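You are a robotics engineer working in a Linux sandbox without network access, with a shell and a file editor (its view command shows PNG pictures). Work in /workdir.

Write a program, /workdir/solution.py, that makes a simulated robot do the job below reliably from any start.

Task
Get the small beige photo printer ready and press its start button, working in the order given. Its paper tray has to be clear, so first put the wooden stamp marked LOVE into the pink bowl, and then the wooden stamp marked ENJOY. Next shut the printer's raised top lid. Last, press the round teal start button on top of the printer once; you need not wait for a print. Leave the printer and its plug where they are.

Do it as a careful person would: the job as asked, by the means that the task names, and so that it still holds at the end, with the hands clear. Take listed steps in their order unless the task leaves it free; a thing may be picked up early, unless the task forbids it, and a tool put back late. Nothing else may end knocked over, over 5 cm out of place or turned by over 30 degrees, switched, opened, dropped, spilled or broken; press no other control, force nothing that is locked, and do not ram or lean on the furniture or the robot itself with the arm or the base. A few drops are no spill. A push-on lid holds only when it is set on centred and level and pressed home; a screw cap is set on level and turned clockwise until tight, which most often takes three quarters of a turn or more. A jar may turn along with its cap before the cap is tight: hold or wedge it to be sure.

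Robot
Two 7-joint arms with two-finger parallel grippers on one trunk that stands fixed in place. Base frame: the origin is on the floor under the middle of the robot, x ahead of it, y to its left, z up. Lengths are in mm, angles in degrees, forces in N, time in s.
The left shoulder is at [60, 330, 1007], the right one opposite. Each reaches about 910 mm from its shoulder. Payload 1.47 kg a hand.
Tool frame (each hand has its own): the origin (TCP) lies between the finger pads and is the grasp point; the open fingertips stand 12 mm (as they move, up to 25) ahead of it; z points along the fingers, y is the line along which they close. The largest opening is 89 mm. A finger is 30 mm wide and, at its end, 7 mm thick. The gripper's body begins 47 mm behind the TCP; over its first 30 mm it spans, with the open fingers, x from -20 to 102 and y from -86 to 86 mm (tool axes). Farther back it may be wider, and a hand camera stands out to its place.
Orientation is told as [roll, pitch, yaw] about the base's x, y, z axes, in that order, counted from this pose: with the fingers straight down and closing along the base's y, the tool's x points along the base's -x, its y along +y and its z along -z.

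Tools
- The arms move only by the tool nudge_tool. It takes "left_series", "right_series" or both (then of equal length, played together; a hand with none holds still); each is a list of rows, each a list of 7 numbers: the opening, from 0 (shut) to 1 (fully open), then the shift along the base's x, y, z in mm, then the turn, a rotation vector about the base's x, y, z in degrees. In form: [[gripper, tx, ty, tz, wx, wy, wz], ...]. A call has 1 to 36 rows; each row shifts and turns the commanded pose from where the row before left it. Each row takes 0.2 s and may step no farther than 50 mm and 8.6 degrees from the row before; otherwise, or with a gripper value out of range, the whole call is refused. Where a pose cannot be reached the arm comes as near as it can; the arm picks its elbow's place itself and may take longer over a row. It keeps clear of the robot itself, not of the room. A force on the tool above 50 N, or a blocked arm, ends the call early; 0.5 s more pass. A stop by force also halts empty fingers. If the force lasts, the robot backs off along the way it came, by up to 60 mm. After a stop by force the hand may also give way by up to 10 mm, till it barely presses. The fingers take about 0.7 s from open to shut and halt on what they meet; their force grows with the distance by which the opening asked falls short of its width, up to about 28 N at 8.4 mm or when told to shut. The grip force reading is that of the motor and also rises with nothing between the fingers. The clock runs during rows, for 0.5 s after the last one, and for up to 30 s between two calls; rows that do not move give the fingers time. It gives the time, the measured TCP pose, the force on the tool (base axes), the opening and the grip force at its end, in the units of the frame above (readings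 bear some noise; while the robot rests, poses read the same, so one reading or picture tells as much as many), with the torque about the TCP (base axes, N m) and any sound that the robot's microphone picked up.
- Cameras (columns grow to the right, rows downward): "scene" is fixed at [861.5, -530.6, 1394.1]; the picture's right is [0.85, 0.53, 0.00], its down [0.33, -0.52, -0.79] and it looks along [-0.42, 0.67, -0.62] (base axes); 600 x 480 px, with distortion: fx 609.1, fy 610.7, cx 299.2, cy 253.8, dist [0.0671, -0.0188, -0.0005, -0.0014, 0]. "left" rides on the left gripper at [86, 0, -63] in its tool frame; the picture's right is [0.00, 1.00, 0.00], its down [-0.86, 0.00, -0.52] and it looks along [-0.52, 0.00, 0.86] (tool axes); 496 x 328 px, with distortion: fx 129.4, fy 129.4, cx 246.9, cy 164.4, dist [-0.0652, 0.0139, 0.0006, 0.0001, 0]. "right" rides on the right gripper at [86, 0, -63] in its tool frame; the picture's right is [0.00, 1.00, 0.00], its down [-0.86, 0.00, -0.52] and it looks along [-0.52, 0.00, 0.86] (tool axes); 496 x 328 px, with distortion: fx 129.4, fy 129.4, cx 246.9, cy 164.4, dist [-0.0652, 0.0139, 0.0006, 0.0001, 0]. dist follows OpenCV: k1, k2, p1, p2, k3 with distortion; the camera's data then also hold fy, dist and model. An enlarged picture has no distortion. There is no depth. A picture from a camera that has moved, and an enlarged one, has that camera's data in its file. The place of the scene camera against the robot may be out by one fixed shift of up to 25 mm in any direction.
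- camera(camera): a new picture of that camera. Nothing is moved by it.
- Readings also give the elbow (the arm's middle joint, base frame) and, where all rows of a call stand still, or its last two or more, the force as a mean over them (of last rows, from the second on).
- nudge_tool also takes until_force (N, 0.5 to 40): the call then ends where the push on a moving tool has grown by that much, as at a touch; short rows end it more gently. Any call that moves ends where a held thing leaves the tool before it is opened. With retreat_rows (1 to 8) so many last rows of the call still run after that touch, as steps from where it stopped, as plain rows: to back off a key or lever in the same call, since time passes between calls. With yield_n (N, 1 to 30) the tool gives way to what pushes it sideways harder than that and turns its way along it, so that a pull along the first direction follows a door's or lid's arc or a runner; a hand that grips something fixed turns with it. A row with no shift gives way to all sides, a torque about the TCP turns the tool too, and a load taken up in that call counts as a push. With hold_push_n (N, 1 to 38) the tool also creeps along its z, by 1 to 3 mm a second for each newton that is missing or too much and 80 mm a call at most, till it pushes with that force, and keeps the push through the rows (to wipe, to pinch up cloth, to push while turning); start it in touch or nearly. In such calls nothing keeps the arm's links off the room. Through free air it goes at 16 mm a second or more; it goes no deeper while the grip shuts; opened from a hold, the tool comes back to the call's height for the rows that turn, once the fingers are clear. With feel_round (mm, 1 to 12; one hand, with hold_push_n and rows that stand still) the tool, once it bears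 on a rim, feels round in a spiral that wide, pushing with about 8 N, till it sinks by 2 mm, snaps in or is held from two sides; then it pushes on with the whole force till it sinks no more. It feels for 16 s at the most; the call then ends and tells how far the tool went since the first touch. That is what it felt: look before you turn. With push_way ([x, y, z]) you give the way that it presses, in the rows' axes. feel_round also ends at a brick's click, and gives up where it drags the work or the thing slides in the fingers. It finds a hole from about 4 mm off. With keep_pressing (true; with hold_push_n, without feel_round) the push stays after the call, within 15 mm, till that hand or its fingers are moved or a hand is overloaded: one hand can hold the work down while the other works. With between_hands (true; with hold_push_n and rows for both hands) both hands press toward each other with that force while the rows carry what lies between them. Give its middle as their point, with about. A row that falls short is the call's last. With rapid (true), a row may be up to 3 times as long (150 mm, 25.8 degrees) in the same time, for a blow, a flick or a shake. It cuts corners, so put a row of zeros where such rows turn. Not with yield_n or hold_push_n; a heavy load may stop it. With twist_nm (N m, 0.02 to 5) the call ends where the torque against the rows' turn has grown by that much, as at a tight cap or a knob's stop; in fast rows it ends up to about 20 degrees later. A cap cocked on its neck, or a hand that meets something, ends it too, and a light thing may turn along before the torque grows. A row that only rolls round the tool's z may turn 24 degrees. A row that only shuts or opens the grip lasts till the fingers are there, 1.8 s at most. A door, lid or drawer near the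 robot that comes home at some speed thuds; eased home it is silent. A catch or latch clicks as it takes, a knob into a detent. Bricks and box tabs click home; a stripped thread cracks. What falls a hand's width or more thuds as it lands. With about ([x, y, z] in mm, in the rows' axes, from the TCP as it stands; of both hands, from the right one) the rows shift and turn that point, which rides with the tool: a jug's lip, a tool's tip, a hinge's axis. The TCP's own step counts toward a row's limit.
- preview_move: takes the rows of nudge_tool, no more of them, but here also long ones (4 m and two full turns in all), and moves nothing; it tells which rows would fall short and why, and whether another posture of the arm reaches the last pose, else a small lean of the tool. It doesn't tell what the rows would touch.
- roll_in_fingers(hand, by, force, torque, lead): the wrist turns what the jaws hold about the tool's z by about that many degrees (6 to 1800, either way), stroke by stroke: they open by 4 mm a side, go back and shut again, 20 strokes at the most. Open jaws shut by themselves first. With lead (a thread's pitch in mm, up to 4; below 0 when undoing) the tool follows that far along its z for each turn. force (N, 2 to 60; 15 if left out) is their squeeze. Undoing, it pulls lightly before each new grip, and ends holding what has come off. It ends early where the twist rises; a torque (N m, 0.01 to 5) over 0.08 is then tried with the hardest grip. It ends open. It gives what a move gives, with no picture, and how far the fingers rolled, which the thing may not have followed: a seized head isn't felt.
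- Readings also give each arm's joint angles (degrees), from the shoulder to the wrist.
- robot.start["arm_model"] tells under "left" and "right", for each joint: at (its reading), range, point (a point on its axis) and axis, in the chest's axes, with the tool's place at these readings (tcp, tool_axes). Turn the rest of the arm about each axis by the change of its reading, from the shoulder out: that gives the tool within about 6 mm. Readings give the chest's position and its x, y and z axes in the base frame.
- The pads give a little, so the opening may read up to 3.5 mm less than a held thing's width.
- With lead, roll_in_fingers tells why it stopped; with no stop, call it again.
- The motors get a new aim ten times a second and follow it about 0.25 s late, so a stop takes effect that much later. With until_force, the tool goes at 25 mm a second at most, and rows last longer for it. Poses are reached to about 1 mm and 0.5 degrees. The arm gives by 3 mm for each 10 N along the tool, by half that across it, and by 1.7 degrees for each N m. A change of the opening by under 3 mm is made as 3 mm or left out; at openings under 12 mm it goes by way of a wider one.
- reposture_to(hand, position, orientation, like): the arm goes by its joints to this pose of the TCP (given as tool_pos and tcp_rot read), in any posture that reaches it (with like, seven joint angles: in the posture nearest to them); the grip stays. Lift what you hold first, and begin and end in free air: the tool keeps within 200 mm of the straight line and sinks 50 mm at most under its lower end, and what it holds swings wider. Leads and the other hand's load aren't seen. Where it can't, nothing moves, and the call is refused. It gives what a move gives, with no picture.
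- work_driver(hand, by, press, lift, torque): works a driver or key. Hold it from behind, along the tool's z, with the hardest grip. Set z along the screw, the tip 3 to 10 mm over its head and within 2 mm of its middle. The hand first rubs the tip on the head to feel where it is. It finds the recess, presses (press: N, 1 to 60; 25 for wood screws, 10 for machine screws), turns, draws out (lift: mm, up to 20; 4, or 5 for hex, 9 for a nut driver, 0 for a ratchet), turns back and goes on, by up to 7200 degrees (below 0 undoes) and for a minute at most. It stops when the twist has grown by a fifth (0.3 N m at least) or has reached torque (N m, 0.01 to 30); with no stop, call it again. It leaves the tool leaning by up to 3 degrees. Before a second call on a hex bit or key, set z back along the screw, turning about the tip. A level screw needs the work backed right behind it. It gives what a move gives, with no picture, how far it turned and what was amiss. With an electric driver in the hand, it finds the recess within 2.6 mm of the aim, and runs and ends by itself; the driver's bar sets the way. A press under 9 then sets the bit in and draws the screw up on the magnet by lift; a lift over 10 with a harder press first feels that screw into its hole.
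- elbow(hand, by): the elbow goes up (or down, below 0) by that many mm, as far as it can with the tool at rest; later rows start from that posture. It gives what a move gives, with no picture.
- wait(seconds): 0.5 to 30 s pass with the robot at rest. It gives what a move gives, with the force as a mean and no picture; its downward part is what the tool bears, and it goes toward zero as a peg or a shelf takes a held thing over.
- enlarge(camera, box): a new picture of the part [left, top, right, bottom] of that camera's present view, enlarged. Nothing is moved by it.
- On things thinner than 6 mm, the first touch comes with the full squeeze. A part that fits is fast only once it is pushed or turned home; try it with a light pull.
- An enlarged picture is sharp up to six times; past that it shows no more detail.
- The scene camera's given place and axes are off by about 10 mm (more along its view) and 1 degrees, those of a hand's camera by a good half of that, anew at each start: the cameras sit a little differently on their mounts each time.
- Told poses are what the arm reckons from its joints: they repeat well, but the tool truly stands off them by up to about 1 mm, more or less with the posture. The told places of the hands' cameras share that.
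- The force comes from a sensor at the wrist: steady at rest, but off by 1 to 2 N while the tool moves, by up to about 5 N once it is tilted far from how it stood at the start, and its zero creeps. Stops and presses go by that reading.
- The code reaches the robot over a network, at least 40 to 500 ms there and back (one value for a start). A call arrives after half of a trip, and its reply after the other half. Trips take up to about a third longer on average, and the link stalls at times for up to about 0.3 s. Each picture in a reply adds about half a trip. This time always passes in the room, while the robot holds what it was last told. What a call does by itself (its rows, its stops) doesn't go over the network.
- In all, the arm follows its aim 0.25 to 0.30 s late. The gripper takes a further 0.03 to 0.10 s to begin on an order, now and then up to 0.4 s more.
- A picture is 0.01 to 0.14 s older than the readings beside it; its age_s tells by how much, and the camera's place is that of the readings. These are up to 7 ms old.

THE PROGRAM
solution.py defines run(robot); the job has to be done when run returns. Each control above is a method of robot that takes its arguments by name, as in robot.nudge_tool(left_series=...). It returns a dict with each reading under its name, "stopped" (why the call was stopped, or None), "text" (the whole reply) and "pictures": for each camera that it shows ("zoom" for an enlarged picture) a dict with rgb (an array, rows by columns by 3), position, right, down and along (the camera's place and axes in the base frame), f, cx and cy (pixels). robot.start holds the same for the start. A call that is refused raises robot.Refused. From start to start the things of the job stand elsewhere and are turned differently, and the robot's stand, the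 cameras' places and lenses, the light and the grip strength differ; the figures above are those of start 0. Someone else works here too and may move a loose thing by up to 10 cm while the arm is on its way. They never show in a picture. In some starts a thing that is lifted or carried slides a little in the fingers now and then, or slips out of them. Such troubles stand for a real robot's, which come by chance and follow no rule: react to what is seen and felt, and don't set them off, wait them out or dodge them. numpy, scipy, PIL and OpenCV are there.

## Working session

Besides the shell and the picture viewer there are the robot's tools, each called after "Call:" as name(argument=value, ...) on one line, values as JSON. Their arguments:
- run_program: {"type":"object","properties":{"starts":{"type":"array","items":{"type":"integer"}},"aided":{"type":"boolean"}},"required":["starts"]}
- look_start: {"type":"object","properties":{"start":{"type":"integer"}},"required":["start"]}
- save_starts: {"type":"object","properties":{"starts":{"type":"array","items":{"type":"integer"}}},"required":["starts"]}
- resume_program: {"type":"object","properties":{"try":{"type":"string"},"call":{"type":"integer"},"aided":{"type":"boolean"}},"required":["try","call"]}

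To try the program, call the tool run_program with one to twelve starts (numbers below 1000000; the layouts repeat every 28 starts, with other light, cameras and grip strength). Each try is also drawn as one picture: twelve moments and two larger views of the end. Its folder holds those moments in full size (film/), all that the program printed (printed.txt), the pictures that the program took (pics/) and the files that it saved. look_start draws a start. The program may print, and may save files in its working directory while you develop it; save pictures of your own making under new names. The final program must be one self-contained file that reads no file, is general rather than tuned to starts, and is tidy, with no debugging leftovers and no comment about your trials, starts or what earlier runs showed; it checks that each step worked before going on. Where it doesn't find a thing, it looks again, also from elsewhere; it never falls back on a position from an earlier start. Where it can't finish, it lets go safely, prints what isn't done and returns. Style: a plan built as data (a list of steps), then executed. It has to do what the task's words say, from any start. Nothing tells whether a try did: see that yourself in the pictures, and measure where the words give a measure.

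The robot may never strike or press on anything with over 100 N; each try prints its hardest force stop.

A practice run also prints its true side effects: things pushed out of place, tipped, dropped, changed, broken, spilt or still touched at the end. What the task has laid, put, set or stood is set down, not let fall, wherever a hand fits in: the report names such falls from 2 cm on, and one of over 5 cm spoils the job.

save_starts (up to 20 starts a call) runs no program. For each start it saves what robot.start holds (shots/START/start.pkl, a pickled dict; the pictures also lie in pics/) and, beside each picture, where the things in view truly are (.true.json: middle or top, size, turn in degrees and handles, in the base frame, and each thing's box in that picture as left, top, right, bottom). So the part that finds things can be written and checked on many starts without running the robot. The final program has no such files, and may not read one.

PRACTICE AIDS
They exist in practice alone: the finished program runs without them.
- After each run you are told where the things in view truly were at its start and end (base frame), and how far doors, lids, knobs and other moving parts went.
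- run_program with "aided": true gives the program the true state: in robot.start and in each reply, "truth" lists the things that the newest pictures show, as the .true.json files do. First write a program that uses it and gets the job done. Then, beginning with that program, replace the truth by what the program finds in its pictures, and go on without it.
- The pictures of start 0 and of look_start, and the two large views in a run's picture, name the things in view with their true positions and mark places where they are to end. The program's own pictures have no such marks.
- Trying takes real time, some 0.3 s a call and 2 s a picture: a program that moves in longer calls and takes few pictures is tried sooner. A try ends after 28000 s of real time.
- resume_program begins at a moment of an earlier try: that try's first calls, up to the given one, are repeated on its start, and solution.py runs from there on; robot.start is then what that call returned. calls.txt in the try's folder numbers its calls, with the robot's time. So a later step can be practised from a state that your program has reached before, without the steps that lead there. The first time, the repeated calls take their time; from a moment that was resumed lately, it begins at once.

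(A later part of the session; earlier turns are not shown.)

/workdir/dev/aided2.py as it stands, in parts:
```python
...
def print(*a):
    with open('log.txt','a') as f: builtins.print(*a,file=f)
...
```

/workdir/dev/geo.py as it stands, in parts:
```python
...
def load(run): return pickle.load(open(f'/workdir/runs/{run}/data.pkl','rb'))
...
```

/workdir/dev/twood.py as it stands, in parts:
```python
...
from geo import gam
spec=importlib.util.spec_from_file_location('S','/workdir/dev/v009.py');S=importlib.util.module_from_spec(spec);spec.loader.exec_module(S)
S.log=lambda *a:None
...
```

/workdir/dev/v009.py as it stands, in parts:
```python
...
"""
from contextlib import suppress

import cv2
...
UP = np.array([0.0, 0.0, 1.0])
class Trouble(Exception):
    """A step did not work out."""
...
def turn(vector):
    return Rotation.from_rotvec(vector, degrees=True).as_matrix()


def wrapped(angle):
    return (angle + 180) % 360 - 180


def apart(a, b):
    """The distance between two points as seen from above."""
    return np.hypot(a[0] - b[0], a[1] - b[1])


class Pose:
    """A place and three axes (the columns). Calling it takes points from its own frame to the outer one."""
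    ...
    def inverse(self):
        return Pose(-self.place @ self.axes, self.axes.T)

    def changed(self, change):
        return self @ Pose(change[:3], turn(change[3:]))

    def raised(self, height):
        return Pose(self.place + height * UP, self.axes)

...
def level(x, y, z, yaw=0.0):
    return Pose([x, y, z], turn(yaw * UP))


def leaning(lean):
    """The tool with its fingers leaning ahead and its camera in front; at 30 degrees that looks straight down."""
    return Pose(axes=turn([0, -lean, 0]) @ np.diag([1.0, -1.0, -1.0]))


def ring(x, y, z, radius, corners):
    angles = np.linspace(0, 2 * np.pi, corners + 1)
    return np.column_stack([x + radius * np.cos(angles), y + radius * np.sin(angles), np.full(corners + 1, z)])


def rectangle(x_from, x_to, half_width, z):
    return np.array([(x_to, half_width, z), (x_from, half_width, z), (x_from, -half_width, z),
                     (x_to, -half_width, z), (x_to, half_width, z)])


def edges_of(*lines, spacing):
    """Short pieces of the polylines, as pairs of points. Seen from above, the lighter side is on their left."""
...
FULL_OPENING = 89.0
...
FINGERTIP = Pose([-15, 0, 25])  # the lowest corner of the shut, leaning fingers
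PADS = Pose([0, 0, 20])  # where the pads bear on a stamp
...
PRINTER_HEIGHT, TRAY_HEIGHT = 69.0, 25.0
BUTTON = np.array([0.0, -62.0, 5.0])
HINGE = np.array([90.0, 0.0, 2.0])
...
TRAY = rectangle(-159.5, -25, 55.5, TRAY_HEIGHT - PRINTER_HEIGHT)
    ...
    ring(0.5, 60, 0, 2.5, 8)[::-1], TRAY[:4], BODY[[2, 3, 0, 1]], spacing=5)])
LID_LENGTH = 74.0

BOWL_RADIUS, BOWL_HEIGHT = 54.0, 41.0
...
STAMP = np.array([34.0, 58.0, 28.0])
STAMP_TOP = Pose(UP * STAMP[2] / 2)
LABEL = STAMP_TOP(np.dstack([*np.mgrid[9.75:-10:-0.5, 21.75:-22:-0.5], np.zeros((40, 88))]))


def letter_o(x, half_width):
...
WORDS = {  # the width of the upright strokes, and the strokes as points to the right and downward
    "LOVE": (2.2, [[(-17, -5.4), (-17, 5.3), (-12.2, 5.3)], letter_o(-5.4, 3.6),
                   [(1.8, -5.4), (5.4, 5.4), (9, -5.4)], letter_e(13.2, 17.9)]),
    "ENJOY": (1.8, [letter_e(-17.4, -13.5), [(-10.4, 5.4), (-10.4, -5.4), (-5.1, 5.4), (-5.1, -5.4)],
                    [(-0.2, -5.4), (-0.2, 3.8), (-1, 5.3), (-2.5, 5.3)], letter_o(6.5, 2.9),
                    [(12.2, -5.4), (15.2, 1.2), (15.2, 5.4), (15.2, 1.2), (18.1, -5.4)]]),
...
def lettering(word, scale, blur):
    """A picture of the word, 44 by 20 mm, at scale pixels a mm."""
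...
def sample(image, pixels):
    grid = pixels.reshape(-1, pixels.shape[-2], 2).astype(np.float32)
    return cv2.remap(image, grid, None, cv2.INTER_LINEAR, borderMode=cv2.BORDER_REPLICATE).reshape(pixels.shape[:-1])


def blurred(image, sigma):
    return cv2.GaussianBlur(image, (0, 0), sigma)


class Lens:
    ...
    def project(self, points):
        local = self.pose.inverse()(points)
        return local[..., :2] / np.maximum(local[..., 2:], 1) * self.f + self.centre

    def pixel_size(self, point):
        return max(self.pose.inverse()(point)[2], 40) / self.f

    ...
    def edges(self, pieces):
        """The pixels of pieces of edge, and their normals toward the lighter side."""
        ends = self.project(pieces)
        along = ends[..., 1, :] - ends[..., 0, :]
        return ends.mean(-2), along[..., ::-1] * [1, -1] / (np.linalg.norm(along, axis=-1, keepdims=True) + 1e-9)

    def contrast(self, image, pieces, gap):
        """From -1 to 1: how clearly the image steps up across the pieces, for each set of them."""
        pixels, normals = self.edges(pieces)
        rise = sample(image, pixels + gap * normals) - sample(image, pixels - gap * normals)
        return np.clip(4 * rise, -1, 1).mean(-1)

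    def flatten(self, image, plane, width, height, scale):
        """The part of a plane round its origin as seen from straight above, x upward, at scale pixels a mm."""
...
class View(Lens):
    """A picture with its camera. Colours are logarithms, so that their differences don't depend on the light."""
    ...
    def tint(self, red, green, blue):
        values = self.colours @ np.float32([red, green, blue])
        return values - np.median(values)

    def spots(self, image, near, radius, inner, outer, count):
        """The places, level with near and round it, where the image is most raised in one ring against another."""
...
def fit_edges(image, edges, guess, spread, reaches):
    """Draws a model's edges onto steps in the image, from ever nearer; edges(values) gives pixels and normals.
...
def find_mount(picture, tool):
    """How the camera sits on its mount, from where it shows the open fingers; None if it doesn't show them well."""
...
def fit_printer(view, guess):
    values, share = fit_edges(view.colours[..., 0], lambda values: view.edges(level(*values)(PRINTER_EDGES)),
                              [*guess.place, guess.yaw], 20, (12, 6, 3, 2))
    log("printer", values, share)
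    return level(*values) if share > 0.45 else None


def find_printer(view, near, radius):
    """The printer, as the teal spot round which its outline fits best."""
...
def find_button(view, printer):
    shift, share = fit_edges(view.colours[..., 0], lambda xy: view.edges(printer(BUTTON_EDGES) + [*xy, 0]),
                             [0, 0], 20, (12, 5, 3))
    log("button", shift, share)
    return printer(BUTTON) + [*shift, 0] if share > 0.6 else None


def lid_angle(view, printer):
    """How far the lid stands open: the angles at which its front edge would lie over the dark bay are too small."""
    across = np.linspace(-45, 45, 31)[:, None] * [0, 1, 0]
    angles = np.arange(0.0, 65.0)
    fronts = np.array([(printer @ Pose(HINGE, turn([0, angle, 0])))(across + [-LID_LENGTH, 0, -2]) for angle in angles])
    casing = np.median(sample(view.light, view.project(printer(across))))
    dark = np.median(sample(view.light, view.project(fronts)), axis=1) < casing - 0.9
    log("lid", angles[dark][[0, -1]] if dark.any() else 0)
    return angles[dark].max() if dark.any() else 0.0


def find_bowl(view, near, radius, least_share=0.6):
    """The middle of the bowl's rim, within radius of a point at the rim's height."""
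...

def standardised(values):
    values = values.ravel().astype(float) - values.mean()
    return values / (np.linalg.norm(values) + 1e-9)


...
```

View /tmp/m.png

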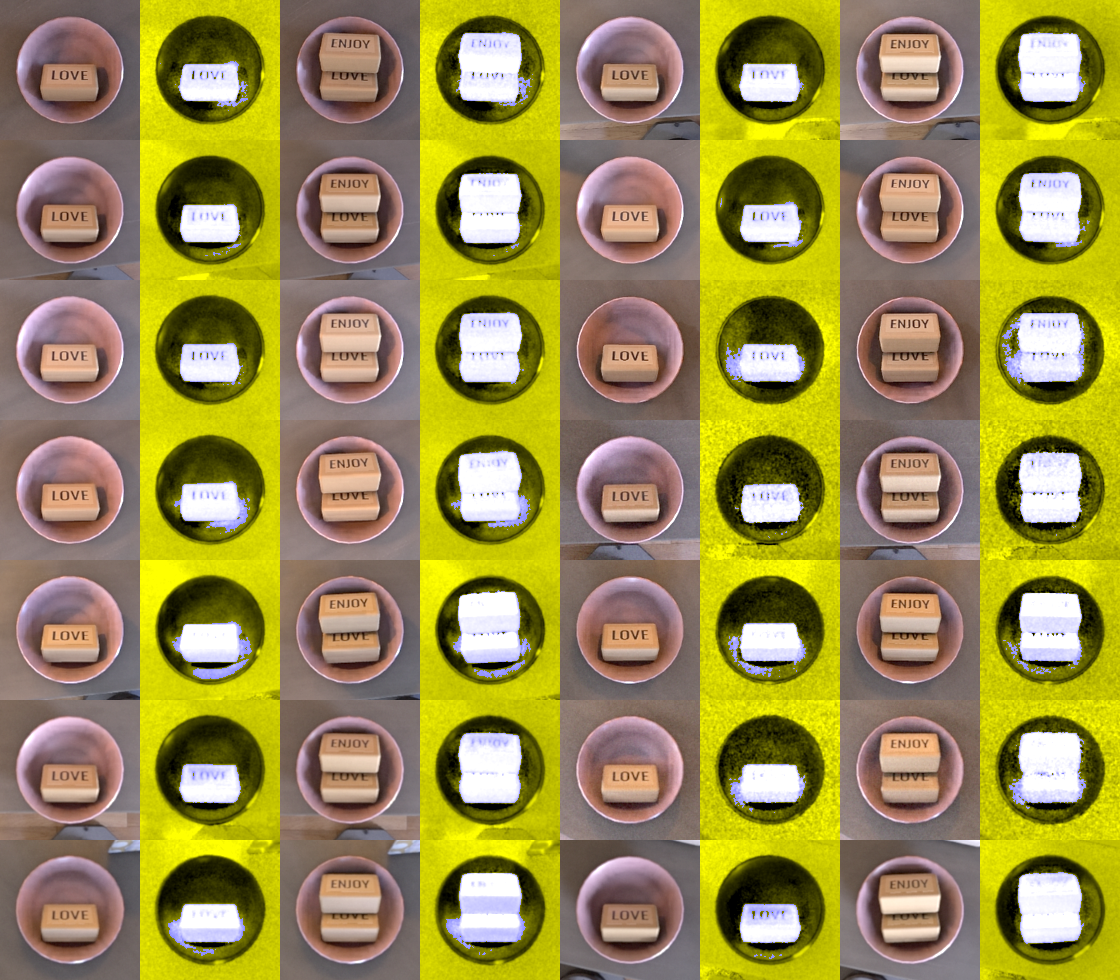

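```bash
cd /workdir
python3 - <<'EOF'
src=open('/workdir/dev/v009.py').read()
head=src[:src.index('def standardised(values):')]
head=head.replace("from contextlib import suppress\n","from collections import namedtuple\nfrom contextlib import suppress\n")
head=head.replace('''LABEL = STAMP_TOP(np.dstack([*np.mgrid[9.75:-10:-0.5, 21.75:-22:-0.5], np.zeros((40, 88))]))
''','''LABEL = STAMP_TOP(np.dstack([*np.mgrid[9.75:-10:-0.5, 21.75:-22:-0.5], np.zeros((40, 88))]))
TILTS = [(0, 0, 0), (0, 25, 0), (0, -25, 0), (0, 45, 0), (0, -45, 0), (22, 0, 0), (-22, 0, 0)]
''')
head=head.replace('''    fronts = np.array([(printer @ Pose(HINGE, turn([0, angle, 0])))(across + [-LID_LENGTH, 0, -2]) for angle in angles])
''','''    fronts = np.array([lid_at(printer, angle)(across + [-LID_LENGTH, 0, -2]) for angle in angles])
''')
head=head.replace('''def lid_angle(view, printer):''','''def lid_at(printer, angle):
    return printer @ Pose(HINGE, turn([0, angle, 0]))


def lid_angle(view, printer):''')
tail='''def find_filling(view, bowl):
    """The square millimetres within the bowl's rim that are not pink, as points in the bowl's frame."""
    grid = np.mgrid[-52:53, -52:53, 0:1].reshape(3, -1).T
    radii = np.linalg.norm(grid, axis=1)
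    pink = sample(blurred(view.tint(1, -2, 1), 1.5), view.project(bowl(grid)))
    wall = np.median(pink[(46 < radii) & (radii < 52)])
    return grid[(radii < 50) & (np.abs(pink - wall) > 0.24)]


def standardised(values):
    values = values.ravel().astype(float) - values.mean()
    return values / (np.linalg.norm(values) + 1e-9)


def match_word(view, ink, word, near, radius, tilt, give):
    """How well the word matches the ink within radius of a pose, turned any way, and the stamp's pose there.

    The stamp is tilted against that pose, and give tells by how much that tilt may be off."""
    pixel = view.pixel_size((near @ STAMP_TOP).place)
    pattern, smooth, found = lettering(word, 1, 0.7), blurred(ink - 1, 0.5 / pixel), []
    for z, yaw in np.mgrid[-14:15:14, 0:360:8].reshape(2, -1).T:
        guess = near @ level(0, 0, z, yaw) @ Pose(axes=turn(tilt))
        plan = view.flatten(smooth, guess @ STAMP_TOP, 44 + 2 * radius, 20 + 2 * radius, 1)
        plan[::2, ::2] += 0.03  # a faint grain, so that blank parts match nothing
        _, match, _, (column, row) = cv2.minMaxLoc(cv2.matchTemplate(plan, pattern, cv2.TM_CCOEFF_NORMED))
        found.append((match, guess @ Pose([radius - row, radius - column, 0])))
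    rough = max(found, key=lambda pair: pair[0])[1]
    pixel = view.pixel_size((rough @ STAMP_TOP).place)
    stiffness = (0.03 / np.array([30, 30, 30, give, give, 30])) ** 2
    steps, change = np.diag([0.2, 0.2, 0.6, 0.8, 0.8, 0.5]), np.zeros(6)
    for blur in (1.0, 0.3):
        pattern, smooth = standardised(lettering(word, 2, np.hypot(blur, 0.8 * pixel))), blurred(ink, blur / pixel)

        def misfit(trial):
            return standardised(sample(smooth, view.project(rough.changed(trial)(LABEL)))) - pattern

        for _ in range(8):
            slope = np.array([(misfit(change + step) - misfit(change - step)) / (2 * step.sum()) for step in steps])
            pull = slope @ misfit(change) + stiffness * change
            change -= np.linalg.solve(slope @ slope.T + np.diag(stiffness), pull)
    return 1 - misfit(change) @ misfit(change) / 2, rough.changed(change)


def read_word(view, word, near, radius):
    """The pose of the stamp that bears the word, within radius of a pose: level with that one, or else tilted."""
    reach = round(3 / view.pixel_size((near @ STAMP_TOP).place))
    ink = np.exp(view.light - cv2.morphologyEx(view.light, cv2.MORPH_CLOSE, np.ones((2 * reach + 1,) * 2)))
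    match, stamp = match_word(view, ink, word, near, radius, TILTS[0], 0.3)
    log("flat", word, stamp.place, stamp.yaw, match)
    if match < 0.95:
        match, stamp = max((match_word(view, ink, word, near, radius, tilt, 10) for tilt in TILTS),
                           key=lambda pair: pair[0])
        log("tilted", word, stamp.place, stamp.yaw, stamp.axes[:, 2], match)
    return stamp if match > 0.85 else None


def find_blocks(view, near, radius):
    """The poses of things within radius of a pose that have a stamp's outline but show no word."""
    warm = view.tint(1.5, 0, -1)
    yaws = np.arange(0, 180, 6.0)

    def outline(x, y, z, yaw, width):
        return level(x, y, z, yaw)(edges_of(rectangle(-0.5, 0.5, STAMP[1] / 2, 0), spacing=3) * [width, 1, 1])

    for spot, _ in view.spots(np.clip(warm, 0, 0.6), (near @ STAMP_TOP).place, radius, (0, 26), (36, 44), 3):
        scores = view.contrast(warm, np.array([outline(*spot, yaw, 34) for yaw in yaws]), 5 / view.pixel_size(spot))
        values, share = fit_edges(warm, lambda values: view.edges(outline(*values)),
                                  [*spot, yaws[scores.argmax()], 34], [20, 20, 20, 20, 8], (12, 6, 3))
        block = level(*values[:4]) @ STAMP_TOP.inverse()
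        log("block", values, share)
        if share > 0.7 and 22 < values[4] < 50 and not any(read_word(view, word, block, 15) for word in WORDS):
            yield block


def find_clutter(view, harmless):
    """An image that is 1 on and near the outlines of things, except within the harmless outlines."""
    colours = blurred(view.colours, 1.0)
    steep = np.hypot(cv2.Sobel(colours, -1, 1, 0), cv2.Sobel(colours, -1, 0, 1)).max(2) > 0.4
    clutter = np.float32(steep)
    for points in harmless:
        hull = cv2.convexHull(np.int32(view.project(points)))
        cv2.fillConvexPoly(clutter, hull, 0)
        cv2.polylines(clutter, [hull], True, 0, 12)
    return cv2.dilate(clutter, np.ones((13, 13)))


# ------------------------------------------------------------------------------------------------- hands

WIDE, NEAR, FINGERS = [68, 34, 428, 272], [128, 80, 368, 240], [138, 150, 358, 294]  # parts of a camera's view
STILL = np.zeros(6)


class Hand:
    def __init__(self, robot, side):
        self.robot, self.side, self.reading = robot, side, robot.start
        outward = 1 if side == "left" else -1
        self.shoulder = np.add(robot.start["chest position"], [60, 330 * outward, 0])
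        self.rest = level(380, 380 * outward, self.shoulder[2] + 70) @ leaning(30)
        self.opening = FULL_OPENING
        self.load = None  # the width of what it holds
        self.mount = None
        self.clicks = 0

    def read(self, name):
        return self.reading[f"{self.side}_{name}"]

    @property
    def pose(self):
        axes = Rotation.from_euler("xyz", self.read("tcp_rot"), degrees=True).as_matrix()
        return Pose(self.read("tool_pos"), axes @ np.diag([-1.0, 1.0, -1.0]))

    @property
    def faces_ahead(self):
        return self.pose.axes[0, 0] > 0.5

    def bearing(self, point):
        return np.degrees(np.arctan2(point[1] - self.shoulder[1], point[0] - self.shoulder[0]))

    def reaches(self, *poses):
        """Whether the arm can bring its wrist to where these poses of the tool need it."""
        for pose in poses:
            along = pose.axes[:, 2]
            wrist = pose.place - 247 * along - self.shoulder
            across = wrist - along * (wrist @ along)
            if np.linalg.norm(wrist - 76 * across / np.linalg.norm(across)) > 638:
                return False
        return True

    def play(self, steps, **options):
        """Runs steps (a shift and a turn each). Returns whether they ran to their end."""
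        for first in range(0, len(steps), 36):
            rows = [[self.opening / FULL_OPENING, *map(float, step)] for step in steps[first:first + 36]]
            try:
                self.reading = self.robot.nudge_tool(**{f"{self.side}_series": rows}, **options)
            except self.robot.Refused as refusal:
                raise Trouble(f"the {self.side} arm refused to move ({refusal})") from refusal
            log("  at", self.side, self.reading["t"], self.pose.place, self.read("ft_force"), self.read("gripper_width"), (self.reading["stopped"] or "")[:140], [l for l in self.reading["text"].split("\\n") if "heard" in l])
            self.clicks += any("heard" in line and "click" in line for line in self.reading["text"].splitlines())
            if self.load and self.read("gripper_width") < self.load - 5:
                self.load = None
                raise Trouble("the stamp slipped out of the fingers")
            if self.reading["stopped"]:
                return False
        return True

    def steps_through(self, poses, pace):
        """The steps, of pace mm at most, that lead straight from one pose to the next."""
        steps = []
        for start, goal in zip([self.pose, *poses], poses):
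            shift = goal.place - start.place
            rotation = Rotation.from_matrix(goal.axes @ start.axes.T).as_rotvec(degrees=True)
            count = int(max(np.linalg.norm(shift) / pace, np.linalg.norm(rotation) / 7)) + 1
            steps += [np.append(shift, rotation) / count] * count
        return steps

    def move(self, *poses, pace=35, **options):
        """Goes through the poses, in free air."""
        if not self.play(self.steps_through(poses, pace) + [STILL], **options):
            raise Trouble(f"the {self.side} hand was stopped on its way")
        if np.linalg.norm(self.pose.place - poses[-1].place) > 3:
            self.play([STILL] * 3)
        if np.linalg.norm(self.pose.place - poses[-1].place) > 8:
            raise Trouble(f"the {self.side} hand cannot reach its goal")

    def lower(self, depth, force):
        """Goes down slowly until it touches something, by depth at most."""
        self.play(self.steps_through([self.pose.raised(-depth)], 2), until_force=force)

    def lifted_to(self, z):
        """Its pose, raised to the height z if it is below that."""
        return self.pose.raised(max(0, z - self.pose.place[2]))

    def grip(self, opening):
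        self.opening, self.load = min(opening, FULL_OPENING), None
        self.play([STILL] * 2)

    def face_ahead(self):
        """Turns the camera to the front, the way that unwinds the last joint, and goes to rest."""
        axis = self.robot.start["arm_model"][self.side]["axis"][6]
        way = -np.sign(self.read("joint angles")[6] * axis[2])
        self.move(level(*self.rest.place, -90 * way) @ leaning(0), self.rest)

    def picture(self, box):
        picture = self.robot.enlarge(camera=self.side, box=box)["pictures"]["zoom"]
        log(self, picture)
        return picture

    def calibrate(self):
        """Finds how the camera sits on its mount, against other backgrounds if need be."""
        start = self.pose
        self.mount = find_mount(self.picture(FINGERS), start)
        for shift in ([-90, 0, 30], [-90, 100, 30], [-90, -100, 30]):
            if self.mount is None:
                self.move(Pose(start.place + shift, start.axes))
                self.mount = find_mount(self.picture(FINGERS), self.pose)
                self.move(start)
        if self.mount is None:
            raise Trouble(f"the {self.side} camera does not show the fingers well")

    def look(self, box=NEAR):
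        if self.mount is None:
            self.calibrate()
        return View(self.picture(box), self.mount)


# --------------------------------------------------------------------------------------------------- job

VIEWPOINTS = [(500, 50), (560, -180), (560, 280), (640, 50), (450, -350), (450, 450)]
HAND_SHADOW = np.array([(x, y, 35) for x in range(-30, 141, 10) for y in range(-90, 91, 10) if x < 40 or abs(y) < 50])
CARRY_HEIGHT = 35.0  # of a stamp's middle over the bowl's rim

# How a stamp is to lie in the bowl: the pads' place on it, its offset from the bowl's middle, its pitch, and the
# height of its middle over the rim.
Berth = namedtuple("Berth", "pads offset pitch height")


class Job:
    def __init__(self, robot):
        self.hands = [Hand(robot, "left"), Hand(robot, "right")]
        self.hand = self.hands[0]
        self.table = self.hand.shoulder[2] - 250  # a first guess, until the printer shows the true height
        self.printer = self.bowl = self.clutter = self.picked_from = None
        self.released = {}  # where each stamp last left the hand
        self.filling = []  # what the stamps in the bowl cover of it
        self.berth_yaw = 0.0
        self.lid_gap = np.inf
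        self.pressed = False

    # Going about

    def hands_in_turn(self):
        return sorted(self.hands, key=lambda hand: hand is not self.hand)

    def use(self, hand):
        if hand is not self.hand:
            self.withdraw()
            self.hand = hand

    def withdraw(self):
        self.hand.move(self.hand.lifted_to(self.table + 200), self.hand.rest)

    def hands_are_clear(self):
        return all(hand.pose.place[2] > self.table + 190 for hand in self.hands)

    def let_go(self):
        """Puts back whatever the hand holds and lifts the hand clear."""
        hand = self.hand
        with suppress(Trouble):
            if hand.load:
                hand.move(hand.lifted_to(self.picked_from.place[2] + 50), self.picked_from.raised(50))
        with suppress(Trouble):
            if hand.load:
                hand.lower(100, 2)
                hand.grip(hand.load + 8)
        with suppress(Trouble):
            hand.move(hand.lifted_to(self.table + 150), pace=15)

    def look_down(self, point, height, box=NEAR, yaw=0.0):
        """A view from straight above a point, with the camera at a height over the table."""
        pose = level(*point[:2], self.table + height, yaw) @ Pose([-43, 0, -98]) @ leaning(30)
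        for hand in self.hands_in_turn():
            if hand.reaches(pose):
                self.use(hand)
                hand.opening = FULL_OPENING
                hand.move(hand.lifted_to(min(pose.place[2], self.table + 150)), pose)
                return hand.look(box)
        raise Trouble("neither hand gets there to look")

    def search(self, name, find, first=(), height=330, box=WIDE):
        """Looks from one place after another till find(view, point under the camera) gives something."""
        for point in [*first, *VIEWPOINTS]:
            with suppress(Trouble):
                found = find(self.look_down(point, height, box), point[:2])
                if found is not None:
                    return found
        raise Trouble(f"the {name} is not to be seen")

    def get_ready(self):
        for hand in self.hands:
            if not hand.faces_ahead:
                hand.face_ahead()

    def is_ready(self):
        return all(hand.faces_ahead for hand in self.hands)

    # Finding things

    def find_the_printer(self):
        def find(view, point):
            if self.bowl is None:
                self.bowl = find_bowl(view, np.append(point, self.table + BOWL_HEIGHT), 400, 0.3)
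            rough = find_printer(view, np.append(point, self.table + PRINTER_HEIGHT), 400)
            return rough and fit_printer(self.look_down(rough([-40, 0, 0]), 300), rough)

        self.printer = self.search("printer", find)
        self.table = self.printer.place[2] - PRINTER_HEIGHT

    def find_the_bowl(self):
        def find(view, point):
            bowl = find_bowl(view, np.append(point, self.table + BOWL_HEIGHT), 350)
            if bowl is not None and apart(bowl, point) > 60:
                view = self.look_down(bowl, 330, WIDE)
                bowl = find_bowl(view, bowl, 120)
            if bowl is not None:
                tray = self.printer(np.vstack([TRAY, TRAY + UP * STAMP[2], TRAY - UP * TRAY_HEIGHT]))
                self.clutter = view, find_clutter(view, [tray, ring(*bowl, BOWL_RADIUS, 24)])
            return bowl

        self.bowl = self.search("pink bowl", find, [] if self.bowl is None else [self.bowl])

    def sight(self, view, word, near, radius):
        """The stamp's pose, by its word or, since it may have tumbled once it has left the hand, by its outline."""
        stamp = read_word(view, word, near, radius)
        if stamp or word not in self.released:
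            return stamp
        return next((block for block in find_blocks(view, near, radius) if apart(block.place, self.bowl) > 40), None)

    def find_stamp(self, word):
        def find(view, point):
            return self.sight(view, word, level(*point, self.table + TRAY_HEIGHT), 170)

        places = [self.released[word]] if word in self.released else []
        return self.search(f"stamp {word}", find, places + [self.printer([-95, 0, 0]), self.bowl], 270, NEAR)

    # The stamps

    @property
    def berth(self):
        """The bowl is too small for both stamps to lie flat, so the first leans on its near wall.

        The second leans on the first, as far as that one has left room for it."""
        if len(self.filling) == 0:
            return Berth((5, 0, 5), -15, 40, -17)
        room = np.clip(-self.filling[:, 0].mean() / 11, -1, 1)
        return Berth((-3, 0, 3), 18 * room, 38 * max(room, 0), 6 - 10 * room)

    def over_bowl(self, yaw, offset, pitch):
        return level(*self.bowl, yaw) @ Pose([offset, 0, CARRY_HEIGHT], turn([0, pitch, 0]))

    def berth_yaws(self, hand, held):
        """The directions in which the hand can put a held stamp into its berth, those with the most room first."""
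        view, clutter = self.clutter
        handy, berth = hand.bearing(self.bowl) - 10, self.berth

        def cost(yaw):
            shadow = level(*self.bowl, yaw)(HAND_SHADOW)
            over_printer = (np.abs(self.printer.inverse()(shadow)[:, :2] - [42, 0]) < [75, 102]).all(1)
            return np.maximum(sample(clutter, view.project(shadow)), over_printer).mean() + abs(yaw - handy) / 3000

        yaws = [self.berth_yaw] if len(self.filling) else sorted(handy + np.arange(-70, 81, 10), key=cost)
        return [yaw for yaw in yaws if hand.reaches(self.over_bowl(yaw, berth.offset, berth.pitch) @ held.inverse())]

    def choose_grasp(self, stamp):
        """A hand that reaches both stamp and bowl, its pose at the grasp, and the stamp's pose in it then."""
        for lean in (30, 40, 50):
            held = PADS @ (Pose(self.berth.pads) @ leaning(lean)).inverse()
            for hand in self.hands_in_turn():
                handy = hand.bearing(stamp.place) / 2
                grasp = level(*stamp.place, handy + wrapped(2 * (stamp.yaw - handy)) / 2) @ held.inverse()
                if hand.reaches(grasp.raised(40)) and self.berth_yaws(hand, held):
                    return hand, grasp, held
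        raise Trouble("neither hand reaches both the stamp and the bowl")

    def straddle(self, word):
        """Brings open fingers round the stamp's ends, and follows it if it is moved. Returns its pose in the tool."""
        def sighted(radius):
            seen = self.sight(hand.look(), word, Pose(stamp.place), radius)
            if seen is None:
                raise Trouble(f"the stamp {word} is gone from where it was")
            return seen, apart(seen.place, stamp.place), abs(wrapped(2 * (seen.yaw - stamp.yaw))) / 2

        stamp = self.find_stamp(word)
        for _ in range(6):
            hand, grasp, held = self.choose_grasp(stamp)
            self.use(hand)
            hand.opening = STAMP[1] + 22
            hand.move(hand.lifted_to(grasp.place[2] + 40), grasp.raised(40))
            stamp, shift, twist = sighted(110)
            chosen, grasp, held = self.choose_grasp(stamp)
            if shift > 15 or twist > 20 or chosen is not hand:
                continue
            hand.move(grasp.raised(32), grasp, pace=5, until_force=5)
            stamp, shift, twist = sighted(110)
            if shift < 4 and twist < 6:
                return Pose(hand.pose.inverse()(stamp.place), held.axes)
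        raise Trouble(f"the stamp {word} does not keep still")

    def close_on(self, word):
        hand = self.hand
        hand.grip(0)
        width = hand.read("gripper_width")
        if abs(width - STAMP[1]) > 4:
            hand.grip(STAMP[1] + 22)
            raise Trouble(f"the fingers did not close on the ends of the stamp {word}")
        hand.load, self.picked_from = width, hand.pose

    def as_held_now(self, view, word, held):
        """The stamp's pose in the tool as the view shows it, since it may slide between the pads."""
        tool = self.hand.pose
        seen = read_word(view, word, tool @ held, 15)
        log("held", seen and tool.inverse()(seen.place) - held.place)
        return Pose(tool.inverse()(seen.place), held.axes) if seen else held

    def carry_to_bowl(self, word, held):
        """Brings the stamp over its berth, and follows the bowl if it is moved. Returns the stamp's pose in the tool."""
        hand, berth = self.hand, self.berth
        hand.move(hand.pose.raised(max(12, self.bowl[2] + CARRY_HEIGHT - hand.pose(held.place)[2])), pace=12)
        for _ in range(4):
            yaws = self.berth_yaws(hand, held)
            if not yaws:
                raise Trouble("the bowl is out of reach")
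            self.berth_yaw = yaws[0]
            hand.move(self.over_bowl(self.berth_yaw, -42, 0) @ held.inverse())
            view = hand.look()
            bowl = find_bowl(view, self.bowl, 130, 0.4)
            if bowl is None:
                raise Trouble("the bowl is gone from where it was")
            moved, self.bowl = apart(bowl, self.bowl), bowl
            if moved > 12:
                continue
            goal = self.over_bowl(self.berth_yaw, berth.offset, berth.pitch)
            held = self.as_held_now(view, word, held)
            hand.move(goal @ held.inverse(), pace=15)
            view = hand.look()
            bowl = find_bowl(view, self.bowl, 30, 0.2)
            if bowl is not None and apart(bowl, self.bowl) < 14:
                held = self.as_held_now(view, word, held)
                hand.move(goal @ held.inverse(), pace=15)
                return held
        raise Trouble("the bowl does not keep still")

    def set_down(self, held):
        hand = self.hand
        hand.lower(64, 1.5)
        if hand.pose(held.place)[2] > self.bowl[2] + self.berth.height + 6:
            hand.lower(40, 2.5)
        log("rest", hand.pose(held.place)[2] - self.bowl[2])
        hand.grip(STAMP[1] + 6)
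        hand.move(hand.pose.raised(45), pace=15)

    def put_in_bowl(self, word):
        held = self.straddle(word)
        self.close_on(word)
        try:
            self.set_down(self.carry_to_bowl(word, held))
        finally:
            self.released[word] = self.picked_from.place if self.hand.load else self.hand.pose(held.place)

    def look_into_bowl(self):
        for _ in range(3):
            view = self.look_down(self.bowl, 230, yaw=self.berth_yaw)
            bowl = find_bowl(view, self.bowl, 110)
            if bowl is None:
                self.find_the_bowl()
                continue
            moved, self.bowl = apart(bowl, self.bowl), bowl
            if moved < 25:
                return view
        raise Trouble("the bowl does not keep still")

    def lies_in_bowl(self, word):
        view = self.look_into_bowl()
        filling = find_filling(view, level(*self.bowl, self.berth_yaw))
        stamp = read_word(view, word, Pose(self.bowl - 8 * UP), 50)
        log("filling", len(filling), filling.mean(0) if len(filling) else None)
        if stamp:
            face = (stamp @ STAMP_TOP).place
            inside = apart(face, self.bowl) < 42 and face[2] < self.bowl[2] + 25
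        else:
            inside = word in self.released and len(filling) > max(len(self.filling) + 500, 1200)
        if inside:
            self.filling = filling
        return inside

    # The printer

    def fingertip_at(self, points):
        """Takes a hand that reaches all the points with its fingertip. Returns it and the poses in which it does."""
        for lean, aside in ((30, 0), (30, 15), (38, 15), (45, 25)):
            for hand in sorted(self.hands, key=lambda hand: apart(hand.shoulder, points[0])):
                yaw = self.printer.yaw + np.clip(wrapped(hand.bearing(points[0]) - self.printer.yaw), -aside, aside)
                poses = [level(*point, yaw) @ leaning(lean) @ FINGERTIP.inverse() for point in points]
                if hand.reaches(*poses):
                    self.use(hand)
                    hand.opening = 0
                    return hand, poses
        raise Trouble("neither hand reaches the printer")

    def look_at_printer(self):
        self.use(min(self.hands, key=lambda hand: apart(hand.shoulder, self.printer.place)))
        for _ in range(2):
            view = self.look_down(self.printer([-10, 0, 0]), 300, yaw=self.printer.yaw)
            printer = fit_printer(view, self.printer)
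            if printer is not None:
                self.printer = printer
                return view
            self.find_the_printer()
        raise Trouble("the printer is not to be made out")

    def shut_lid(self):
        """The fingertip follows the lid's own arc beside its tab, slower toward the end, till it feels the casing."""
        angle = lid_angle(self.look_at_printer(), self.printer)
        angles = np.concatenate([np.arange(max(angle, 45) + 15, 13, -3), np.arange(12, 6, -1), np.arange(6, -3, -0.3)])
        arc = [lid_at(self.printer, angle)([-60, -40, 0]) for angle in angles]
        hand, (above, start, *poses) = self.fingertip_at([arc[0] + 25 * UP, *arc])
        hand.move(Pose(above.place + self.printer.axes @ [-40, 0, 10], above.axes), above)
        hand.move(start, pace=5, until_force=5)
        hand.play(hand.steps_through(poses, 5), until_force=5)
        self.lid_gap = self.printer.inverse()(hand.pose(FINGERTIP.place))[2] - LID_THICKNESS
        log("gap", self.lid_gap)
        hand.move(hand.pose.raised(40), pace=15)

    def lid_is_shut(self):
        return self.lid_gap < 4 and lid_angle(self.look_at_printer(), self.printer) < 8

    def press_button(self):
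        """The fingertip goes down in small steps till the button bottoms out."""
        button = find_button(self.look_down(self.printer(BUTTON), 230, yaw=self.printer.yaw), self.printer)
        if button is None:
            self.find_the_printer()
            raise Trouble("the start button is not where it was")
        hand, (above, near) = self.fingertip_at([button + 25 * UP, button + 3 * UP])
        hand.move(above)
        idle, clicks = hand.read("ft_force")[2], hand.clicks
        try:
            hand.move(near, pace=5)
            for _ in range(12):
                if hand.read("ft_force")[2] - idle < 4:
                    hand.play([np.append(-1.2 * UP, np.zeros(3)), STILL, STILL])
            hand.move(above, pace=10)
        finally:
            self.pressed = hand.clicks > clicks


# -------------------------------------------------------------------------------------------------- plan

Step = namedtuple("Step", "what action check arguments tries", defaults=((), 2))
PLAN = [
    Step("turn the cameras to the table", Job.get_ready, Job.is_ready),
    Step("find the printer", Job.find_the_printer, lambda job: job.printer is not None),
    Step("find the pink bowl", Job.find_the_bowl, lambda job: job.clutter is not None),
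    Step("put the stamp LOVE into the bowl", Job.put_in_bowl, Job.lies_in_bowl, ("LOVE",), tries=6),
    Step("put the stamp ENJOY into the bowl", Job.put_in_bowl, Job.lies_in_bowl, ("ENJOY",), tries=6),
    Step("shut the printer's lid", Job.shut_lid, Job.lid_is_shut, tries=3),
    Step("press the start button", Job.press_button, lambda job: job.pressed),
    Step("take the hands clear", Job.withdraw, Job.hands_are_clear),
]


def carry_out(job, step):
    """Tries a step until its check passes. Returns whether it did."""
    for _ in range(step.tries):
        log("==", step.what)
        try:
            step.action(job, *step.arguments)
        except Trouble as trouble:
            print(f"Trying to {step.what}: {trouble}.")
            log("TROUBLE", trouble)
            job.let_go()
        with suppress(Trouble):
            if step.check(job, *step.arguments):
                return True
    return False


def run(robot):
    job = Job(robot)
    for number, step in enumerate(PLAN):
        if not carry_out(job, step):
            job.let_go()
            with suppress(Trouble):
                job.withdraw()
            print("Not done:", "; ".join(left.what for left in PLAN[number:]))
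            return
    print("Done.")
'''
head=head.replace("LID_LENGTH = 74.0","LID_LENGTH, LID_THICKNESS = 74.0, 4.0")
open('/workdir/dev/master.py','w').write(head+tail)
EOF
cat > dev/debug_tail.py <<'EOF'


KEPT = []


def log(*a):
    if isinstance(a[0], Hand):
        hand, picture = a
        KEPT.append(dict(pic=picture, pos=hand.pose.place, rot=hand.pose.axes, side=hand.side, mount=hand.mount))
        a = ("  pic", len(KEPT) - 1)
    with open("log.txt", "a") as f:
        print(*[np.round(x, 2).tolist() if isinstance(x, (np.ndarray, float)) else x for x in a], file=f)


_run = run


def run(robot):
    import pickle
    try:
        _run(robot)
    finally:
        pickle.dump(KEPT, open("data.pkl", "wb"))
EOF
cat > dev/drop_tail.py <<'EOF'


# practice harness: lets the stamp fall at some row of the carry
_play, _run2, DROP = Hand.play, run, {}


def play(self, steps, **options):
    if self.load and DROP["plan"]:
        k = DROP["plan"][0] - DROP["rows"]
        if k < len(steps):
            DROP["plan"].pop(0)
            DROP["rows"] = 0
            rows = [[0.0 if i < k else 0.8, *map(float, s)] for i, s in enumerate(steps[:k + 2])]
            rows += [[0.8, 0, 0, 0, 0, 0, 0]] * 2 + [[0.0, 0, 0, 0, 0, 0, 0]] * 4
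            self.reading = self.robot.nudge_tool(**{f"{self.side}_series": rows[-36:]})
            log("DROPPED at", self.pose.place)
            return _play(self, [STILL])
        DROP["rows"] += len(steps)
    return _play(self, steps, **options)


Hand.play = play
_lies = Job.lies_in_bowl


def lies(self, word):
    ok = _lies(self, word)
    if ok:
        DROP["plan"], DROP["rows"] = DROP["next"], 0
    return ok


Job.lies_in_bowl = lies


def run(robot):
    rng = np.random.default_rng(int(robot.start["pictures"]["scene"]["rgb"].sum()))
    DROP.update(rows=0, plan=[int(rng.integers(LOW, HIGH))], next=[int(rng.integers(LOW, HIGH))])
    _run2(robot)


LOW, HIGH = 3, 26
EOF
cat > dev/make.py <<'EOF'
import sys,re
mode=sys.argv[1]
s=open('/workdir/dev/master.py').read()
if mode=='final':
    s=''.join(l for l in s.splitlines(True) if not re.match(r'\s*log\(',l))
else:
    s+=open('/workdir/dev/debug_tail.py').read()
    for t in sys.argv[2:]: s+=open(f'/workdir/dev/{t}_tail.py').read()
open('/workdir/solution.py','w').write(s)
compile(s,'s','exec')
EOF
python3 dev/make.py debug
cat > dev/toff.py <<'EOF'
import sys,pickle,re,glob,importlib.util,time
import numpy as np
spec=importlib.util.spec_from_file_location('S','/workdir/dev/master.py');S=importlib.util.module_from_spec(spec);spec.loader.exec_module(S)
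def log(*a): print('   ',*[np.round(x, 2).tolist() if isinstance(x, (np.ndarray, float)) else x for x in a])
S.log=log
def view(run,k):
    d=pickle.load(open(f'/workdir/runs/{run}/data.pkl','rb'))[k]
    return S.View(d['pic'],d['mount']),S.Pose(d['pos'],d['rot'])
if __name__=='__main__':
    r='009_start24'
    for k,word,near,rad in [(5,'LOVE',[681,-80,785],170),(5,'ENJOY',[681,-80,785],170),(6,'LOVE',[640,-80,799],110),(7,'LOVE',[640,-80,799],110),(10,'LOVE',[620,192,793],50),(10,'ENJOY',[620,192,793],50),(16,'ENJOY',[620,192,793],50),(11,'LOVE',[681,-80,785],170)]:
        v,_=view(r,k); t=time.time(); print(k,word); S.read_word(v,word,S.Pose(near),rad); print('    t %.2f'%(time.time()-t))
    for k in (5,6,7,11):
        v,_=view(r,k); print(k,list(S.find_blocks(v,S.Pose([660,-80,795]),110)))
EOF
python3 dev/toff.py
```

```text
5 LOVE
    flat LOVE [640.05, -80.14, 798.39] -0.39 0.99
    t 0.39
5 ENJOY
    flat ENJOY [695.07, -80.22, 798.24] -0.41 0.98
    t 0.38
6 LOVE
    flat LOVE [640.1, -80.08, 798.6] -0.17 0.99
    t 0.29
7 LOVE
    flat LOVE [640.12, -80.37, 798.82] -0.05 0.99
    t 0.27
10 LOVE
    flat LOVE [615.83, 195.98, 777.4] -35.24 0.87
    tilted LOVE [608.53, 200.76, 783.05] -34.35 [0.52, -0.34, 0.78] 0.98
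    t 0.81
10 ENJOY
    flat ENJOY [611.32, 190.34, 781.64] 145.45 0.55
    tilted ENJOY [606.75, 199.29, 808.54] -34.39 [0.54, -0.46, 0.71] 0.64
    t 0.77
16 ENJOY
    flat ENJOY [642.16, 175.76, 789.34] -37.47 0.75
    tilted ENJOY [635.46, 180.66, 794.63] -36.2 [0.49, -0.36, 0.8] 0.98
    t 0.77
11 LOVE
    flat LOVE [697.28, -76.43, 768.57] 0.61 0.59
    tilted LOVE [693.84, -84.48, 808.32] -3.75 [0.03, 0.52, 0.85] 0.66
    t 3.11
    block [639.83, -80.21, 808.25, -0.7, 35.22] 1.0
    flat LOVE [640.04, -80.14, 798.37] -0.39 0.99
    block [695.07, -80.32, 809.46, -0.17, 34.23] 1.0
    flat LOVE [693.62, -78.32, 815.76] 178.36 0.6
    tilted LOVE [698.46, -75.67, 789.23] 179.59 [-0.18, -0.48, 0.86] 0.66
    flat ENJOY [695.07, -80.22, 798.23] -0.4 0.98
    block [769.85, -112.0, 807.1, 180.32, 30.69] 0.5
5 []
    block [639.93, -80.3, 809.62, 0.14, 34.49] 0.98
    flat LOVE [640.1, -80.07, 798.58] -0.17 0.99
    block [707.29, -87.63, 809.94, 34.63, 34.76] 0.18
    block [742.0, 30.0, 809.0, 150.0, 34.0] 0.0
6 []
    block [639.31, -80.49, 808.5, -0.01, 34.75] 1.0
    flat LOVE [640.12, -80.37, 798.82] -0.05 0.99
    block [700.42, -92.45, 816.99, 17.18, 34.91] 0.2
    block [721.02, -7.3, 809.8, 155.8, 34.24] 0.18
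7 []
    block [694.58, -80.14, 812.42, 0.41, 34.32] 0.92
    flat LOVE [693.43, -78.3, 816.39] 178.73 0.6
    tilted LOVE [694.02, -84.07, 804.87] -3.59 [0.03, 0.5, 0.86] 0.66
    flat ENJOY [694.85, -80.04, 798.48] -0.25 0.98
    block [775.71, -113.61, 813.96, 179.57, 48.81] 0.98
    flat LOVE [796.97, -109.1, 770.28] -4.11 0.39
    tilted LOVE [784.19, -109.73, 782.82] -8.08 [0.63, 0.11, 0.77] 0.52
    flat ENJOY [797.22, -119.84, 813.3] 21.38 0.39
    tilted ENJOY [788.25, -113.08, 774.97] 25.69 [0.69, -0.27, 0.67] 0.61
    block [638.31, -58.41, 805.15, -0.31, 34.13] 0.52
11 [<S.Pose object at 0x7fb9db8a75f0>]
```

```bash
cd /workdir && python3 - <<'EOF'
p='/workdir/dev/master.py'; s=open(p).read()
s=s.replace('''        return next((block for block in find_blocks(view, near, radius) if apart(block.place, self.bowl) > 40), None)
''','''        for block in find_blocks(view, near, radius):
            elsewhere = apart(block.place, self.bowl) < 40 or self.over_printer(block.place)
            if not elsewhere and 0 < block.place[2] - self.table < 60:
                return block
        return None
''')
s=s.replace('''            over_printer = (np.abs(self.printer.inverse()(shadow)[:, :2] - [42, 0]) < [75, 102]).all(1)
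            return np.maximum(sample(clutter, view.project(shadow)), over_printer).mean() + abs(yaw - handy) / 3000
''','''            taken = np.maximum(sample(clutter, view.project(shadow)), self.over_printer(shadow))
            return taken.mean() + abs(yaw - handy) / 3000
''')
s=s.replace('''    def sight(self, view''','''    def over_printer(self, points):
        return (np.abs(self.printer.inverse()(points)[..., :2] - [42, 0]) < [75, 102]).all(-1)

    def sight(self, view''')
s=s.replace('''    pixel = view.pixel_size((near @ STAMP_TOP).place)
    pattern, smooth, found = lettering(word, 1, 0.7), blurred(ink - 1, 0.5 / pixel), []
''','''    pattern, found = lettering(word, 1, 0.7), []
    smooth = blurred(ink - 1, 0.5 / view.pixel_size((near @ STAMP_TOP).place))
''')
open(p,'w').write(s)
EOF
python3 dev/make.py debug
```

```text
(no output)
```

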